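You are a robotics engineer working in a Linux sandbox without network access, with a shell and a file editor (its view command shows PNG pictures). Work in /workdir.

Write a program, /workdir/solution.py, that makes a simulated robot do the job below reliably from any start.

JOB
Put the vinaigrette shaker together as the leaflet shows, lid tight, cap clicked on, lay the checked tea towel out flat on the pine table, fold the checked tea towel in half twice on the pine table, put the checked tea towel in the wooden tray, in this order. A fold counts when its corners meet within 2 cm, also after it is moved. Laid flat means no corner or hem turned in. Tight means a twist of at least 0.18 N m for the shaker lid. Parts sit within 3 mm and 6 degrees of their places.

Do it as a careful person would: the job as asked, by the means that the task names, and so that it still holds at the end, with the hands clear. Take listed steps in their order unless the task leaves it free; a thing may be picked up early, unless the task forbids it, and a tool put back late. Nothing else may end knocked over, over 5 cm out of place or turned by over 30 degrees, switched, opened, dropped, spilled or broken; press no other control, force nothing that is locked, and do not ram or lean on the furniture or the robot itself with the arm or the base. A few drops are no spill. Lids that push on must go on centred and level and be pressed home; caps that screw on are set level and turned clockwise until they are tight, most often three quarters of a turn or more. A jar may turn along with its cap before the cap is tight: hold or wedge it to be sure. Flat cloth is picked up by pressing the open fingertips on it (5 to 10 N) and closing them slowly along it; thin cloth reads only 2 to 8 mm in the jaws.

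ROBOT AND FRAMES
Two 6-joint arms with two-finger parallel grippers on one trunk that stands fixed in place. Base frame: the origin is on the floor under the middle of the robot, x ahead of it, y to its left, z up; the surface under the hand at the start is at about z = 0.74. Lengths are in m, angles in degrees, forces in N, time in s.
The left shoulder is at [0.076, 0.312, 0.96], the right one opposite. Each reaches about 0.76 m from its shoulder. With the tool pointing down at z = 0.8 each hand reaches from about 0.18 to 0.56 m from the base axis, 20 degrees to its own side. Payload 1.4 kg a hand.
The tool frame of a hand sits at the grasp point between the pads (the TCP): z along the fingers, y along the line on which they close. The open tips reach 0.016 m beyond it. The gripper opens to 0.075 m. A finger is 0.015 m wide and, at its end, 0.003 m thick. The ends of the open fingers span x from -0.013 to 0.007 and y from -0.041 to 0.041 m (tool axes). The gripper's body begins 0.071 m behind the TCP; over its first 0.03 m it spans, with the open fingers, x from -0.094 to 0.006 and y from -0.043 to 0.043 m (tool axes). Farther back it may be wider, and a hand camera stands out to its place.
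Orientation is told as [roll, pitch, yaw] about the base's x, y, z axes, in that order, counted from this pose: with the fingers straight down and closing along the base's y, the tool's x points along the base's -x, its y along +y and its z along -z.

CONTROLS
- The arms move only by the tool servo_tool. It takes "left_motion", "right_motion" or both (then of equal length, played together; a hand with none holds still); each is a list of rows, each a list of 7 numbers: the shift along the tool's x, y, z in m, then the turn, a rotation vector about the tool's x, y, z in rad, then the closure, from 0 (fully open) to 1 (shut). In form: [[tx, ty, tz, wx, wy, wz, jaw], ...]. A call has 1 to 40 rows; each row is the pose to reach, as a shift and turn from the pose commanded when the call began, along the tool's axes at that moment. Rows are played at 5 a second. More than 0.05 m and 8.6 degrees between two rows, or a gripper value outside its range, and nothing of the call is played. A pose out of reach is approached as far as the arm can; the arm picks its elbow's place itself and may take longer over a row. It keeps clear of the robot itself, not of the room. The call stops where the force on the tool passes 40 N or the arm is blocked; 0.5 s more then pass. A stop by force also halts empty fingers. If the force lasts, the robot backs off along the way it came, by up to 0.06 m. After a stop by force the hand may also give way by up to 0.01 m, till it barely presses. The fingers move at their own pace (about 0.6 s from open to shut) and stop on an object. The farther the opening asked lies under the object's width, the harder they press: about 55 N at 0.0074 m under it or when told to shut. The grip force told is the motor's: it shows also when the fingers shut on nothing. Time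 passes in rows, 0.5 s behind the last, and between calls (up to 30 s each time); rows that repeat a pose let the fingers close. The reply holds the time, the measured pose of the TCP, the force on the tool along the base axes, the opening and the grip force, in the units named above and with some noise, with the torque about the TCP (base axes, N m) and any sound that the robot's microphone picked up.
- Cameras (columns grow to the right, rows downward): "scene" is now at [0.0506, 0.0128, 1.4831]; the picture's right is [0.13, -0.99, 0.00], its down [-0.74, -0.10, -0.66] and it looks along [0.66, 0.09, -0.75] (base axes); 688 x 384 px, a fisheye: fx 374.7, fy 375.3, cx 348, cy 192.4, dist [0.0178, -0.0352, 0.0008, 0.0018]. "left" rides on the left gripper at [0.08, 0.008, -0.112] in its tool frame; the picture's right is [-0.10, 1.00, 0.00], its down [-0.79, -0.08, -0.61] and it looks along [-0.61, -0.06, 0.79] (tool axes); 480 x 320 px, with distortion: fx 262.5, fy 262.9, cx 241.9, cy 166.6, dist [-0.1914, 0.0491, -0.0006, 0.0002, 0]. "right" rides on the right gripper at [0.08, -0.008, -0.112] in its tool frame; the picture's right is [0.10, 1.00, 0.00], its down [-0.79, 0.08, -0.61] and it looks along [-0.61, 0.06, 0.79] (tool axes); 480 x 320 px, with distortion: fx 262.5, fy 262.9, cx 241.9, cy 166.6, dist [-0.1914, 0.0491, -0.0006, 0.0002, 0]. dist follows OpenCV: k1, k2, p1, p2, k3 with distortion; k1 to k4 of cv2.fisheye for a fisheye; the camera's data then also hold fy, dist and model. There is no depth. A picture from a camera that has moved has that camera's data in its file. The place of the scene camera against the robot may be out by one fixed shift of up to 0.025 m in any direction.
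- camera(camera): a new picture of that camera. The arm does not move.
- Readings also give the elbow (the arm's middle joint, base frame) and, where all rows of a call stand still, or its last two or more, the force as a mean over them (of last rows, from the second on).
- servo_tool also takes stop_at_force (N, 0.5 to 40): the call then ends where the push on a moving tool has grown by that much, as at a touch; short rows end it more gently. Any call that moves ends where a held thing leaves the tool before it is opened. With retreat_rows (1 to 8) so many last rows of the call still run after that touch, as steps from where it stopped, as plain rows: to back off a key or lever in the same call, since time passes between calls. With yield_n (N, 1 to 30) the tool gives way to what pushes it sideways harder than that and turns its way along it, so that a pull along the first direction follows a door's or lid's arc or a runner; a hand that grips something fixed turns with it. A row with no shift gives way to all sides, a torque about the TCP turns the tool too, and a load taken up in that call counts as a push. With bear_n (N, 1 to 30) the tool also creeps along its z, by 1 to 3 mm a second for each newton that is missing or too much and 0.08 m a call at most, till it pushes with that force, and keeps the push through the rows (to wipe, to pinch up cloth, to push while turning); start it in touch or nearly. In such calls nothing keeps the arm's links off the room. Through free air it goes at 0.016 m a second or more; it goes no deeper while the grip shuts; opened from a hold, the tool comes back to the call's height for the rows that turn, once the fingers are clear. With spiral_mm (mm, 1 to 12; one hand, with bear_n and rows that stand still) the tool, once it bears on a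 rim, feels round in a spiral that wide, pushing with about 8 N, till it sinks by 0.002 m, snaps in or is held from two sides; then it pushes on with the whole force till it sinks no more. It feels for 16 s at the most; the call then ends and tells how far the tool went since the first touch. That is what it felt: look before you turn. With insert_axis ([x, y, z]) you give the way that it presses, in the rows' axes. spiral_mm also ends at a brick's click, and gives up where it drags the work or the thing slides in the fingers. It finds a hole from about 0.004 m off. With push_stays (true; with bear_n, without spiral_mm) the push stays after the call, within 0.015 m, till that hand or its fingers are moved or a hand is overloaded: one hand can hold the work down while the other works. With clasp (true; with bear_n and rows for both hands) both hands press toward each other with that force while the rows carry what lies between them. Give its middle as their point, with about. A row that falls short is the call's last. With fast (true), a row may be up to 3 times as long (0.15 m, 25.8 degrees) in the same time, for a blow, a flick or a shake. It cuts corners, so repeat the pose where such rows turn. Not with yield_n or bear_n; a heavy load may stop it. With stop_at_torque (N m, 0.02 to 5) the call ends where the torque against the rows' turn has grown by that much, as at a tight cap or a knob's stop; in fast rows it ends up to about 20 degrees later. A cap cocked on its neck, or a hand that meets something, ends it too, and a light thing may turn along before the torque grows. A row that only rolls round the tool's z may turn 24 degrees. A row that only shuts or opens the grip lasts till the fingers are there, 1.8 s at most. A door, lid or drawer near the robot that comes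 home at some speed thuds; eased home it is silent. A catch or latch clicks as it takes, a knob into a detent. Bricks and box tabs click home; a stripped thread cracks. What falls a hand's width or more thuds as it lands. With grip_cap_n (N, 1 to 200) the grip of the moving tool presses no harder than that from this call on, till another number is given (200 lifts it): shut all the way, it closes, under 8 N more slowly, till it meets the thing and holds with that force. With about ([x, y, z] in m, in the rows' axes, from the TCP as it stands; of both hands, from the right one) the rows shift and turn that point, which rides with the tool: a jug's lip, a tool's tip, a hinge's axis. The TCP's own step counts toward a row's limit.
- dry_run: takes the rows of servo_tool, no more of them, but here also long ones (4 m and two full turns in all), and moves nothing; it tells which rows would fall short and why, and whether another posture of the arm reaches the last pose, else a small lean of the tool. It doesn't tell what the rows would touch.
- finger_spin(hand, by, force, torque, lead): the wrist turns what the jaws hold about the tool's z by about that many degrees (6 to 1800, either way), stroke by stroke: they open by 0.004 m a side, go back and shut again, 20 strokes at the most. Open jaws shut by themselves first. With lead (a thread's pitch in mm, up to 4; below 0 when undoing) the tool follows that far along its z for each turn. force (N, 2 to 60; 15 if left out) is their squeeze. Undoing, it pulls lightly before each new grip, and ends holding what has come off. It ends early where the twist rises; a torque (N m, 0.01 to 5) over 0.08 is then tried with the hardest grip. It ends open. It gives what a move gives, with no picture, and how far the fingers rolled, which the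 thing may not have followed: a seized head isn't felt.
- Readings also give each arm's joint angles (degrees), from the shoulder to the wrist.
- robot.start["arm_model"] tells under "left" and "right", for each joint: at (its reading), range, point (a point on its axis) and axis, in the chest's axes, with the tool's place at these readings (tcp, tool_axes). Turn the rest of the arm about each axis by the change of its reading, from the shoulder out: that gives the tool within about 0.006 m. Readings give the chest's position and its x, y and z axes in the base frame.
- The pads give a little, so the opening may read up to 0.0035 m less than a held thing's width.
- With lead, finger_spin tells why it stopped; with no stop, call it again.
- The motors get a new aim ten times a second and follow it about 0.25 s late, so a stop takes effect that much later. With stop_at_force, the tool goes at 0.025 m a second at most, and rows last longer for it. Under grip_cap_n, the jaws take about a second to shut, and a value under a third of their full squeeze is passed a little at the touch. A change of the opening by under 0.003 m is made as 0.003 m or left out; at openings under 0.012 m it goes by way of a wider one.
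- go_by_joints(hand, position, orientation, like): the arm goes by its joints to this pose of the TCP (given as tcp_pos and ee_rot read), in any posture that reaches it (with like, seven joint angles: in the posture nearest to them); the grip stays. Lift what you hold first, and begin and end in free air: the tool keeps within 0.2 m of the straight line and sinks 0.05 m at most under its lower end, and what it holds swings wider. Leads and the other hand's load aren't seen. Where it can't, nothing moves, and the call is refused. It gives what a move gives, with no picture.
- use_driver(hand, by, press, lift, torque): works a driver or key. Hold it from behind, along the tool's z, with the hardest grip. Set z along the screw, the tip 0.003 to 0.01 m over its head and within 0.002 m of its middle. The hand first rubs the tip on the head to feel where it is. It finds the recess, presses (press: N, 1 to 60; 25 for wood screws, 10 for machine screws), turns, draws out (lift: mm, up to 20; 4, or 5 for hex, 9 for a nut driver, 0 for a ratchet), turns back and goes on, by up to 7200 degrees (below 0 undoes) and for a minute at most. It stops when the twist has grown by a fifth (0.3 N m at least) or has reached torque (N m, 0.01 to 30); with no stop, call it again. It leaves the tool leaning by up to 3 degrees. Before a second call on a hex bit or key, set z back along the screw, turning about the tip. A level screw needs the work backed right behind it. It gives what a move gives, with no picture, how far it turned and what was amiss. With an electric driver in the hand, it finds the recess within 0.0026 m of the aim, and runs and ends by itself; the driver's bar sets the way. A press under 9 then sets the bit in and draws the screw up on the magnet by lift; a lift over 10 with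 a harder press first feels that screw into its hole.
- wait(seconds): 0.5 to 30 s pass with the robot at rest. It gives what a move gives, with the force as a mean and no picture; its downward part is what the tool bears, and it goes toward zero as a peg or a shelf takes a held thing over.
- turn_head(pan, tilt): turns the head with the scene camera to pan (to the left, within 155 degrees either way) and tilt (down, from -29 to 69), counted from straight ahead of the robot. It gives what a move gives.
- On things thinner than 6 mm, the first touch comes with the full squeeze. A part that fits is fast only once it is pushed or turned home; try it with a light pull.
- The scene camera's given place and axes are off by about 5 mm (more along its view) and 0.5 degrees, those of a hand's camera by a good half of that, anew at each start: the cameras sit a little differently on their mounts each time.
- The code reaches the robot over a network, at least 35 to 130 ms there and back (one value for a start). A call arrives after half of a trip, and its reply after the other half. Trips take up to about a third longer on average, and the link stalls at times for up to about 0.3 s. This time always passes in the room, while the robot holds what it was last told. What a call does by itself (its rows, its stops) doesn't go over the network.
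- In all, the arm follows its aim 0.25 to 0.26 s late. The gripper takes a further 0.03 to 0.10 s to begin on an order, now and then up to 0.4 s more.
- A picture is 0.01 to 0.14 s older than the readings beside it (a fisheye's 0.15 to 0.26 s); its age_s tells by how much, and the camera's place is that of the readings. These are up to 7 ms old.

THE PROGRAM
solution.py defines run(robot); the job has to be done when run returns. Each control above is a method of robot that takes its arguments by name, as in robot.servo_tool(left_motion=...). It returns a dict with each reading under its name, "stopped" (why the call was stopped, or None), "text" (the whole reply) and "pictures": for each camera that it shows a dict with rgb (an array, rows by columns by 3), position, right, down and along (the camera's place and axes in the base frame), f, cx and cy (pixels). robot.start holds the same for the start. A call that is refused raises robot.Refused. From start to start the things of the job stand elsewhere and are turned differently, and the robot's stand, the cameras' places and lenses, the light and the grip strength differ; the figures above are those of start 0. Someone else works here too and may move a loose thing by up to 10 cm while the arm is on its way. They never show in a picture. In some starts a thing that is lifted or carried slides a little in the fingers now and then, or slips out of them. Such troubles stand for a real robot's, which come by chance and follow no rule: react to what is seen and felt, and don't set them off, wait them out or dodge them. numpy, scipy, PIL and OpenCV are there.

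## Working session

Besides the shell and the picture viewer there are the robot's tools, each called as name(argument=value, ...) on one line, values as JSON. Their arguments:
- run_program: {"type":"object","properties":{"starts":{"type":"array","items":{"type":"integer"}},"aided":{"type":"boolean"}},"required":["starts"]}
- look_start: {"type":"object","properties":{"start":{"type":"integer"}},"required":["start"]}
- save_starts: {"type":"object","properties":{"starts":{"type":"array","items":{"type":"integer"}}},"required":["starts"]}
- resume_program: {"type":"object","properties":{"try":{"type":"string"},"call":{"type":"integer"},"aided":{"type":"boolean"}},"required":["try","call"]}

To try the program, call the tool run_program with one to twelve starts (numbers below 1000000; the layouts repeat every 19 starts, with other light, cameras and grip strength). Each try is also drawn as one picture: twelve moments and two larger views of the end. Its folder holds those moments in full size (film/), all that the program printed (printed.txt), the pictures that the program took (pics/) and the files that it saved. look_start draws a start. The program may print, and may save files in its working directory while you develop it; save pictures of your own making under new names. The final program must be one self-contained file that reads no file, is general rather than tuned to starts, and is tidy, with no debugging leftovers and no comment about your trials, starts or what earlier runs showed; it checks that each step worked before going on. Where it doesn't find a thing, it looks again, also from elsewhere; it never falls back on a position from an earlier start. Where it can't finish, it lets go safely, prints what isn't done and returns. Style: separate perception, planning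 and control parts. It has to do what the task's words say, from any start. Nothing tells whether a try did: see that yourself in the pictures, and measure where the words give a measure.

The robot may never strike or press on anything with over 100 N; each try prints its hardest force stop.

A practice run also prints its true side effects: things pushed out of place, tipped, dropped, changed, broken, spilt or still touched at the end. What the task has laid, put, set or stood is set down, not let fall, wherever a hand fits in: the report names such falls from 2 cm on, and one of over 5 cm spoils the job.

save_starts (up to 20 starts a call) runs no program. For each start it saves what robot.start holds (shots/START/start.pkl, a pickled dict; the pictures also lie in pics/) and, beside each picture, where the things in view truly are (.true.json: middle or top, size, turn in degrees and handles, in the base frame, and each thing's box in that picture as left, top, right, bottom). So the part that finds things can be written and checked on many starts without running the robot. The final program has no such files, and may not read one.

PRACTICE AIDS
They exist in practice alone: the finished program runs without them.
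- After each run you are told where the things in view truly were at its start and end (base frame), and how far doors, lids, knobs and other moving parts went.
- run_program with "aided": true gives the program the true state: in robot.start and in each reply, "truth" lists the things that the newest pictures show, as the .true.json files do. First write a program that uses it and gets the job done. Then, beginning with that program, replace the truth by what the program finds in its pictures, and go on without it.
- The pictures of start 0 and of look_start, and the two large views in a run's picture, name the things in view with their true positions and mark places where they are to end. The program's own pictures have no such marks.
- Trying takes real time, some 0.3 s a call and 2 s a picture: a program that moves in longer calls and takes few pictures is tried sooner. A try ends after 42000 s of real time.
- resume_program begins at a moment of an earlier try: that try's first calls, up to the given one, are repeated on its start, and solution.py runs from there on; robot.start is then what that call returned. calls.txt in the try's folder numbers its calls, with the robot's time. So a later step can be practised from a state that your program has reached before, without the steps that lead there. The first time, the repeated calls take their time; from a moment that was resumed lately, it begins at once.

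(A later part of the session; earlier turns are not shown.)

View /workdir/view/a.png

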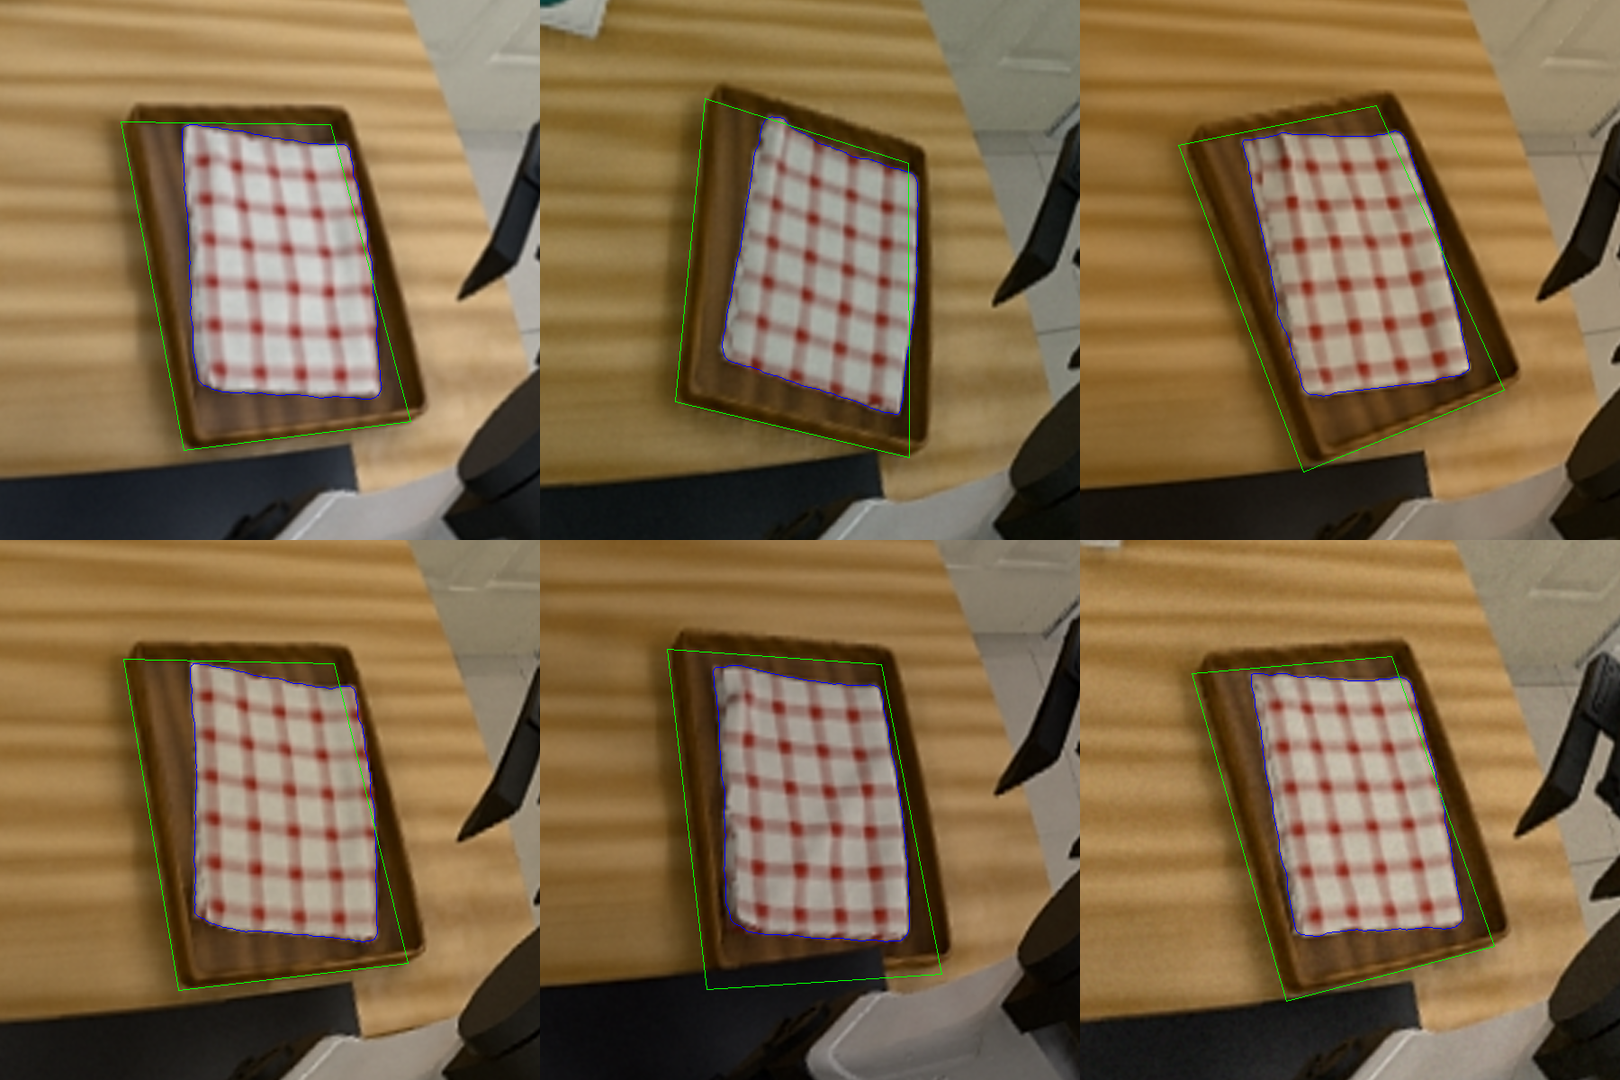

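```bash
cd /workdir/dev; for s in 241 236 249; do echo == $s; grep -E "\] (pinched|trailed|stretched|shown|landed|laid|pass|hem) " ../runs/141_start$s/trace.txt | sed 's/np\.//g; s/  */ /g' | cut -c1-150 | head -46; done
```

```text
== 241
[287] laid 0 open 0.16 top 0.83 [ 0.379 -0.076 0.741] [0.249 0.04 0.741] [ 0.273 -0.06 0.753] [ 0.561 -0.004 0.741]
[296] pinched [('right', 0.0027, -24, 24, 'holds c3 at [ 3. 16. -6.]')]
[300] trailed 1 (array([ 0.382, -0.12 , 0.74 ]), 180, {1: [-48, -6, 6]}, 421)
[303] trailed 0.8947 (array([ 0.409, -0.046, 0.74 ]), 83, {}, 420)
[312] pinched [('left', 0.0029, -127, 3, 'holds c1 at [-42. 6. -4.]')]
[322] stretched 0.3947 0.5347 0.5243 4.03 open 0.15 top 1.127 [ 0.264 -0.081 0.834] [0.265 0.279 1.056] [0.264 0.132 0.936] [ 0.294 -0.2 1.078]
[325] shown 1 [(90, True_, 269, {0: [2, 0, 6]})]
[328] shown -1 [(97, False, 235, {0: [-16, -2, 1]})]
[331] shown 1 [(89, True_, 270, {0: [3, 0, 3]})]
[337] laid 0 open 0.4 top 0.783 [ 0.327 -0.077 0.743] [0.507 0.268 0.744] [0.433 0.141 0.743] [ 0.54 -0.211 0.741]
[349] pinched [('right', 0.0021, 16, 1, 'holds c0 at [-17. -7. 1.]')]
[353] trailed 1 (array([ 0.392, -0.172, 0.74 ]), 180, {1: [8, 3, 1]}, 381)
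[356] trailed 0.8099 (array([0.363, 0.13 , 0.74 ]), 56, {2: [1, -3, 9]}, 526)
[365] pinched [('left', 0.0021, -83, 2, 'holds c2 at [ 1. 15. 14.]')]
[376] stretched 0.4935 0.6535 0.6359 3.76 open 0.12 top 1.108 [ 0.276 -0.301 1.089] [0.293 0.117 0.86 ] [0.281 0.363 1.105] [ 0.275 -0.05 0.862]
[379] shown 1 [(106, False, 422, {1: [17, 11, 1]}), (123, False, 281, {3: [4, 9, 13]})]
[382] shown -1 [(117, False, 282, {3: [-5, 7, 1]}), (92, True_, 426, {1: [-10, 6, 14]})]
[385] shown 1 [(128, False, 439, {1: [16, -4, 1]}), (112, False, 290, {3: [2, 4, 13]})]
[391] laid 0 open 0.43 top 0.76 [ 0.503 -0.248 0.742] [0.387 0.134 0.741] [0.534 0.368 0.75 ] [ 0.374 -0.042 0.753]
[400] pinched [('right', 0.0023, 61, 2, 'holds c0 at [ -7. -19. 11.]')]
[404] trailed 1 (array([ 0.343, -0.053, 0.74 ]), 48, {2: [-2, 4, 7]}, 478)
[415] pinched [('left', 0.0025, -77, 8, 'holds c2 at [-4. 27. 3.]')]
[428] stretched 0.4376 0.6376 0.6264 3.72 open 0.12 top 1.105 [ 0.272 -0.29 1.097] [0.302 0.131 0.884] [0.283 0.37 1.104] [ 0.279 -0.047 0.869]
[431] shown 1 [(92, False, 436, {1: [22, 7, 1]}), (108, False, 281, {3: [2, 5, 14]})]
[434] shown -1 [(113, False, 269, {3: [-7, 7, 1]}), (95, True_, 433, {1: [-14, 5, 15]})]
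[437] shown 1 [(118, False, 442, {1: [14, -5, 1]}), (101, True_, 283, {3: [5, 0, 13]})]
[443] laid 0 open 0.4 top 0.761 [ 0.49 -0.235 0.75 ] [0.406 0.146 0.741] [0.537 0.369 0.755] [ 0.388 -0.041 0.754]
[452] pinched [('right', 0.0023, 49, 1, 'holds c0 at [-10. -16. 8.]')]
[456] trailed 1 (array([ 0.35 , -0.031, 0.74 ]), 39, {2: [-6, 2, 13]}, 495)
[468] pinched [('left', 0.0025, -73, 1, 'holds c2 at [-3. 27. 14.]')]
[480] stretched 0.4483 0.6283 0.6183 3.27 open 0.13 top 1.116 [ 0.275 -0.289 1.092] [0.303 0.135 0.896] [0.282 0.366 1.11 ] [ 0.282 -0.043 0.862]
[483] shown 1 [(111, False, 290, {3: [3, 6, 15]})]
[486] shown -1 [(121, False, 279, {3: [-5, 8, 1]}), (103, True_, 436, {1: [-13, 5, 15]})]
[489] shown 1 [(107, False, 291, {3: [3, 3, 13]})]
[495] laid 0 open 0.41 top 0.762 [ 0.505 -0.262 0.748] [0.418 0.14 0.751] [0.533 0.35 0.757] [ 0.374 -0.041 0.753]
[505] pinched [('right', 0.0025, 65, 2, 'holds c0 at [ -5. -19. 12.]')]
[509] trailed 1 (array([ 0.42 , -0.054, 0.74 ]), 47, {2: [-2, 2, 19]}, 474)
[518] pinched [('left', 0.0027, -98, 16, 'holds c2 at [14. 34. 12.]')]
[530] stretched 0.4337 0.6137 0.6074 3.005 open 0.13 top 1.116 [ 0.274 -0.281 1.094] [0.3 0.146 0.883] [0.276 0.364 1.116] [ 0.277 -0.053 0.864]
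[533] shown 1 [(102, False, 277, {3: [3, 3, 14]})]
[536] shown -1 [(102, True_, 273, {3: [-2, 1, 1]}), (106, True_, 444, {1: [-13, -3, 16]})]
[551] pinched [('right', 0.0013, -15, 2, 'holds c3 at [25. -6. 6.]')]
[558] stretched 0.3838 0.4638 0.4476 4.24 open 0.11 top 1.131 [ 0.265 -0.199 0.787] [0.291 0.259 0.854] [0.262 0.287 1.131] [ 0.268 -0.205 1.121]
[562] landed [[229, -208, 8], [293, 261, 1], [566, 283, 29], [563, -198, 26]] tuck 9 1 0 0 30 0 3 0.045
[572] laid 0 open 0.94 top 0.756 [ 0.22 -0.208 0.75 ] [0.294 0.261 0.741] [0.603 0.263 0.749] [ 0.569 -0.229 0.741]
[572] hem 1 True 497 490 87 [(68, {2: [11, 2, 9]}), (102, {3: [3, -1, 1]})]
== 236
[278] laid 0 open 0.16 top 0.83 [ 0.382 -0.158 0.741] [ 0.245 -0.047 0.741] [ 0.283 -0.144 0.752] [ 0.552 -0.065 0.741]
[287] pinched [('right', 0.0034, -31, 17, 'holds c3 at [-0. 24. -8.]')]
[291] trailed 1 (array([ 0.396, -0.107, 0.74 ]), 93, {1: [2, -1, 1]}, 430)
[300] pinched [('left', 0.002, -95, 24, 'holds c1 at [12. 20. -5.]')]
[313] stretched 0.3962 0.5962 0.5789 3.79 open 0.19 top 1.099 [ 0.251 -0.045 1.035] [0.287 0.222 1.088] [ 0.281 -0.031 0.859] [ 0.303 -0.349 1.071]
[316] shown 1 [(98, True_, 383, {2: [-1, 2, 1]})]
[332] pinched [('left', 0.0022, -19, 8, 'holds c2 at [-13. 7. 9.]')]
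[339] stretched 0.3506 0.4306 0.4043 3.26 open 0.11 top 1.139 [ 0.544 -0.117 0.859] [0.547 0.125 0.8 ] [0.53 0.12 1.11] [ 0.568 -0.267 1.108]
[343] landed [[503, -125, 2], [576, 125, 1], [247, 117, 30], [269, -277, 12]] tuck 90 -1 0.02 0.05 0 -25 5 0.045
[347] landed [[496, -128, 2], [578, 116, 1], [251, 117, 27], [266, -281, 13]] tuck 86 -1 0 0.05 0 25 3 0.045
[351] landed [[522, -143, 2], [578, 121, 1], [246, 117, 30], [268, -277, 13]] tuck 86 -1 0.025 0 30 -25 5 0.045
[356] landed [[504, -143, 2], [566, 119, 1], [246, 118, 30], [275, -279, 14]] tuck 86 -1 0 0.05 -35 -25 3 0.012
[364] laid 0 open 0.76 top 0.776 [ 0.504 -0.143 0.742] [0.565 0.12 0.741] [0.215 0.138 0.743] [ 0.279 -0.28 0.757]
[373] pinched [('right', 0.0025, -38, 33, 'holds c2 at [-11. 14. -7.]')]
[377] trailed 1 (array([ 0.457, -0.208, 0.74 ]), 112, {}, 360)
[380] trailed 0.7653 (array([0.368, 0.048, 0.74 ]), 180, {}, 427)
[383] trailed 0.9075 (array([ 0.362, -0.039, 0.74 ]), 106, {}, 434)
[393] pinched [('left', 0.0039, -84, 9, 'holds c0 at [ 1. -44. -6.]')]
[404] stretched 0.3827 0.5427 0.5305 3.96 open 0.15 top 1.117 [0.253 0.141 1.075] [ 0.294 -0.09 0.947] [ 0.285 -0.37 1.076] [0.33 0.057 0.928]
[407] shown 1 []
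[421] pinched [('right', 0.0025, 1, 1, 'holds c2 at [-19. 1. 9.]')]
[431] stretched 0.4107 0.5507 0.5178 3.975 open 0.13 top 1.138 [0.539 0.115 1.114] [ 0.639 -0.167 0.945] [ 0.531 -0.359 1.111] [0.596 0.049 0.951]
[435] landed [[241, 128, 30], [436, -158, 7], [246, -362, 19], [373, 61, 19]] tuck 1000 -1 0.02 0.05 0 -25 5 0.045
[439] landed [[257, 126, 36], [419, -188, 6], [246, -363, 19], [376, 55, 12]] tuck 1000 -1 0 0.05 0 25 3 0.045
[443] landed [[243, 126, 29], [464, -176, 9], [246, -363, 19], [400, 67, 19]] tuck 1000 -1 0.025 0 30 -25 5 0.045
[448] landed [[249, 128, 35], [423, -184, 6], [245, -362, 19], [367, 62, 12]] tuck 1000 -1 0 0.05 -35 -25 3 0.012
[456] laid 0 open 0.3 top 0.788 [0.233 0.126 0.775] [ 0.414 -0.176 0.746] [ 0.204 -0.271 0.751] [0.369 0.076 0.754]
[470] pinched [('right', 0.0028, 141, 9, 'holds c1 at [ 8. -4. 13.]')]
[475] trailed 1 (array([ 0.319, -0.051, 0.74 ]), 85, {}, 483)
[486] pinched [('left', 0.0028, -73, 0, 'holds c3 at [ 32. -33. 2.]')]
[495] stretched 0.4443 0.5643 0.5545 3.695 open 0.16 top 1.103 [0.306 0.064 0.923] [ 0.272 -0.369 1.095] [ 0.294 -0.177 0.807] [0.303 0.167 1.047]
[498] shown 1 [(87, True_, 303, {2: [-2, -7, 1]})]
[512] pinched [('right', 0.0022, 26, 1, 'holds c2 at [-18. -8. -1.]')]
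[520] stretched 0.4131 0.5131 0.4884 3.75 open 0.12 top 1.133 [0.501 0.166 0.929] [ 0.594 -0.229 0.844] [ 0.527 -0.349 1.104] [0.557 0.129 1.069]
[524] landed [[359, 117, 1], [514, -230, 32], [236, -343, 25], [232, 113, 1]] tuck 42 -1 0.02 0.05 0 -25 5 0.045
[528] landed [[319, 126, 1], [453, -239, 32], [241, -342, 22], [232, 114, 1]] tuck 1000 -1 0 0.05 0 25 3 0.045
[532] landed [[398, 138, 1], [526, -230, 33], [237, -341, 24], [278, 123, 12]] tuck 36 -1 0.025 0 30 -25 5 0.045
[537] landed [[335, 158, 1], [477, -229, 33], [236, -340, 25], [259, 110, 1]] tuck 76 -1 0 0.05 -35 -25 3 0.012
[545] laid 0 open 0.57 top 0.773 [0.335 0.157 0.741] [ 0.476 -0.228 0.773] [ 0.223 -0.326 0.742] [0.259 0.111 0.741]
[554] pinched [('right', 0.0028, -3, 2, 'holds c1 at [ 1. -2. 22.]')]
[558] trailed 1 (array([ 0.443, -0.126, 0.74 ]), 180, {3: [-17, -21, 2]}, 418)
[561] trailed 0.8885 (array([ 0.46, -0. , 0.74]), 180, {3: [-14, -19, 1]}, 459)
[564] trailed 0.9765 (array([ 0.45 , -0.074, 0.74 ]), 180, {3: [-17, -19, 1]}, 446)
[573] pinched [('left', 0.0028, -102, 24, 'holds c3 at [ 6. 13. 9.]')]
[585] stretched 0.3967 0.5767 0.558 3.665 open 0.2 top 1.112 [0.258 0.017 0.919] [ 0.272 -0.349 1.107] [ 0.274 -0.18 0.82 ] [0.278 0.201 1.098]
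[588] shown 1 [(94, True_, 413, {0: [-1, -5, 1]}), (82, True_, 297, {2: [-1, -3, 1]})]
== 249
[523] laid 0 open 0.17 top 0.815 [ 0.465 -0.125 0.741] [ 0.314 -0.036 0.741] [ 0.349 -0.123 0.741] [ 0.614 -0.011 0.741]
[533] pinched [('right', 0.0032, -3, 33, 'holds c3 at [-4. 18. -8.]')]
[537] trailed 1 (array([ 0.33 , -0.132, 0.74 ]), 180, {1: [-42, -5, 6]}, 417)
[540] trailed 0.8867 (array([ 0.27 , -0.022, 0.74 ]), 76, {1: [5, -47, 2]}, 454)
[549] pinched [('left', 0.0029, -69, 1, 'holds c1 at [ 19. -40. -0.]')]
[558] stretched 0.4245 0.5445 0.5345 3.9 open 0.15 top 1.115 [ 0.288 -0.079 0.829] [0.324 0.303 1.068] [0.301 0.122 0.918] [ 0.272 -0.212 1.068]
[561] shown 1 [(94, True_, 271, {0: [4, 1, 2]})]
[575] pinched [('right', 0.0023, 17, 1, 'holds c0 at [-19. -7. 2.]')]
[584] stretched 0.3959 0.5159 0.4692 4.409 open 0.11 top 1.137 [ 0.509 -0.235 1.108] [0.584 0.245 1.088] [0.584 0.135 0.925] [ 0.554 -0.178 0.818]
[588] landed [[215, -208, 31], [255, 268, 11], [382, 197, 1], [551, -175, 1]] tuck 3 -1 0.02 0.05 0 -25 5 0.045
[596] laid 0 open 0.76 top 0.777 [ 0.207 -0.209 0.747] [0.255 0.267 0.75 ] [0.382 0.197 0.741] [ 0.552 -0.174 0.741]
[596] hem 1 True 373 363 96 [(180, {}), (91, {3: [8, 0, 1]})]
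[596] hem -1 True 508 502 82 [(78, {1: [-19, -24, 10]}), (101, {0: [2, -2, 7]})]
[610] pinched [('left', 0.0034, -80, 2, 'holds c1 at [ 3. 10. 4.]'), ('right', 0.0028, 45, 40, 'holds c0 at [ -4. -18. 4.]')]
[610] pass -1 blunt 45
[615] stretched 0.4333 0.4733 0.4446 3.823 open 0.09 top 1.155 [ 0.518 -0.225 1.104] [0.556 0.244 1.107] [0.548 0.159 0.917] [ 0.553 -0.196 0.857]
[619] landed [[217, -205, 25], [261, 268, 25], [383, 207, 1], [514, -169, 1]] tuck 54 -1 0.02 0.05 0 -25 5 0.045
[623] landed [[225, -208, 23], [265, 267, 22], [351, 208, 3], [469, -162, 1]] tuck 1000 -1 0 0.05 0 25 3 0.045
[627] landed [[218, -205, 26], [262, 269, 21], [460, 194, 1], [555, -155, 1]] tuck 13 -1 0.025 0 30 -25 5 0.045
[632] landed [[222, -206, 25], [250, 262, 19], [377, 201, 1], [469, -167, 2]] tuck 119 -1 0 0.05 -35 -25 3 0.012
[641] laid 0 open 0.54 top 0.784 [ 0.211 -0.203 0.747] [0.245 0.267 0.769] [0.377 0.201 0.741] [ 0.469 -0.166 0.742]
[655] pinched [('right', 0.0013, 127, 2, 'holds c3 at [ 18. -16. 1.]')]
[659] trailed 1 (array([ 0.482, -0.093, 0.74 ]), 109, {1: [-22, -25, 5]}, 449)
[669] pinched [('left', 0.003, -90, 32, 'holds c1 at [ 3. -1. -3.]')]
[681] stretched 0.4112 0.5912 0.5791 4.089 open 0.2 top 1.103 [ 0.251 -0.014 0.869] [0.307 0.323 1.084] [0.274 0.146 0.843] [ 0.262 -0.276 1.087]
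[684] shown 1 [(96, True_, 452, {2: [2, 3, 4]}), (99, True_, 309, {0: [3, 1, 9]})]
[698] pinched [('right', 0.0022, 13, 1, 'holds c0 at [-20. -7. -1.]')]
[705] stretched 0.3538 0.4338 0.4002 4.28 open 0.11 top 1.13 [ 0.516 -0.201 1.104] [0.562 0.213 1.111] [0.559 0.256 0.803] [ 0.536 -0.215 0.838]
[709] landed [[215, -176, 27], [263, 235, 14], [511, 291, 1], [542, -198, 1]] tuck 2 -1 0.02 0.05 0 -25 5 0.045
[717] laid 0 open 0.72 top 0.775 [ 0.154 -0.082 0.748] [0.224 0.337 0.747] [0.462 0.264 0.744] [ 0.499 -0.113 0.741]
[717] hem 1 False 428 420 93 [(71, {2: [-11, -46, 4]}), (95, {3: [6, -3, 1]})]
[726] pinched [('right', 0.0022, 136, 2, 'holds c3 at [ 22. -19. -1.]')]
[730] trailed 1 (array([ 0.48, -0.03, 0.74]), 79, {1: [2, -20, 4]}, 500)
[740] pinched [('left', 0.0032, -94, 23, 'holds c1 at [ 4. 8. -3.]')]
[749] stretched 0.4592 0.5792 0.5647 4.541 open 0.13 top 1.11 [ 0.283 -0.018 0.854] [0.309 0.326 1.084] [0.275 0.129 0.833] [ 0.262 -0.271 1.088]
[752] shown 1 [(94, True_, 309, {0: [4, -3, 1]}), (91, True_, 438, {2: [4, 0, 1]})]
[766] pinched [('right', 0.0024, 8, 2, 'holds c0 at [-20. -4. 4.]')]
[772] stretched 0.3582 0.4182 0.3908 3.355 open 0.1 top 1.138 [ 0.51 -0.198 1.111] [0.559 0.217 1.104] [0.566 0.158 0.823] [ 0.533 -0.2 0.829]
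[776] landed [[220, -169, 31], [255, 240, 14], [558, 182, 1], [535, -190, 1]] tuck 2 -1 0.02 0.05 0 -25 5 0.045
[785] laid 0 open 0.85 top 0.765 [ 0.198 -0.178 0.746] [0.263 0.245 0.744] [0.558 0.182 0.741] [ 0.534 -0.192 0.741]
[785] hem 1 True 445 436 85 [(83, {2: [-9, -45, 1]}), (104, {3: [2, 16, 1]})]
[799] pinched [('left', 0.0034, 37, 7, 'holds c2 at [-7. -7. -4.]'), ('right', 0.0022, -64, 1, 'holds c3 at [-1. -4. -9.]')]
[799] pass 1 blunt 45
[804] stretched 0.3725 0.4125 0.3963 5.008 open 0.13 top 1.132 [ 0.258 -0.175 0.793] [0.232 0.267 0.816] [0.276 0.22 1.094] [ 0.252 -0.168 1.093]
[808] landed [[234, -192, 6], [271, 260, 12], [558, 204, 2], [540, -181, 1]] tuck 27 1 0 0 30 0 3 0.045
[812] landed [[234, -194, 6], [272, 261, 18], [573, 196, 2], [539, -181, 1]] tuck 27 1 0.025 0.05 0 0 3 0.045
```

```bash
cd /workdir/dev; sed -n '/^def upper_half/,/^def plan_landing/p' src/32_cloth_planning.py | tail -22; n(){ grep -E "\] ($2) " ../runs/141_start$1/trace.txt | head -$3 | tr -d '[]' | cut -d' ' -f1 | paste -sd,; }; timeout 100 python3 w4.py 5 0.62 141_241:$(n 241 'trailed|shown|laid' 10) 141_236:$(n 236 'trailed|shown|landed' 4),$(n 236 laid 2 | cut -d, -f2)  141_249:$(n 249 'trailed|shown|landed|laid' 6)
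```

```text
    if min(map(len, families)) < 4:
        return 0
    skew = 180 - sum(map(np.median, families))
    trace("upper", skew)  #DBG
    return int(np.sign(skew)) if abs(skew) > 4 else 0


def third_corner(cloth, held, upper):
    """The corner of the upper half when the towel is doubled between two hands at {arm: point}.

    Returns the arm that a short hem joins to it, and the corner; None if it does not show.
    """
    options, span = [], norm(np.subtract(*held.values()))
    for corner, (arm, other) in itertools.product(cloth.corners, itertools.permutations(held)):
        if arm.side != -upper and min(span - 0.18, 0.38) < norm(corner.tip - held[other]) < 0.49 and 0.18 < norm(corner.tip - held[arm]) < 0.36:
            run = len(cloth.run_to(corner).points)
            trace("third", arm.name, round(corner.angle), corner.sound, run, near_truth(corner.tip, 0.03))  #DBG
            options.append((-run if run >= (4 if upper else 15) else math.inf, (arm, corner)))
    return best(options)


def plan_landing(arms, arm, station, onward, room):
```

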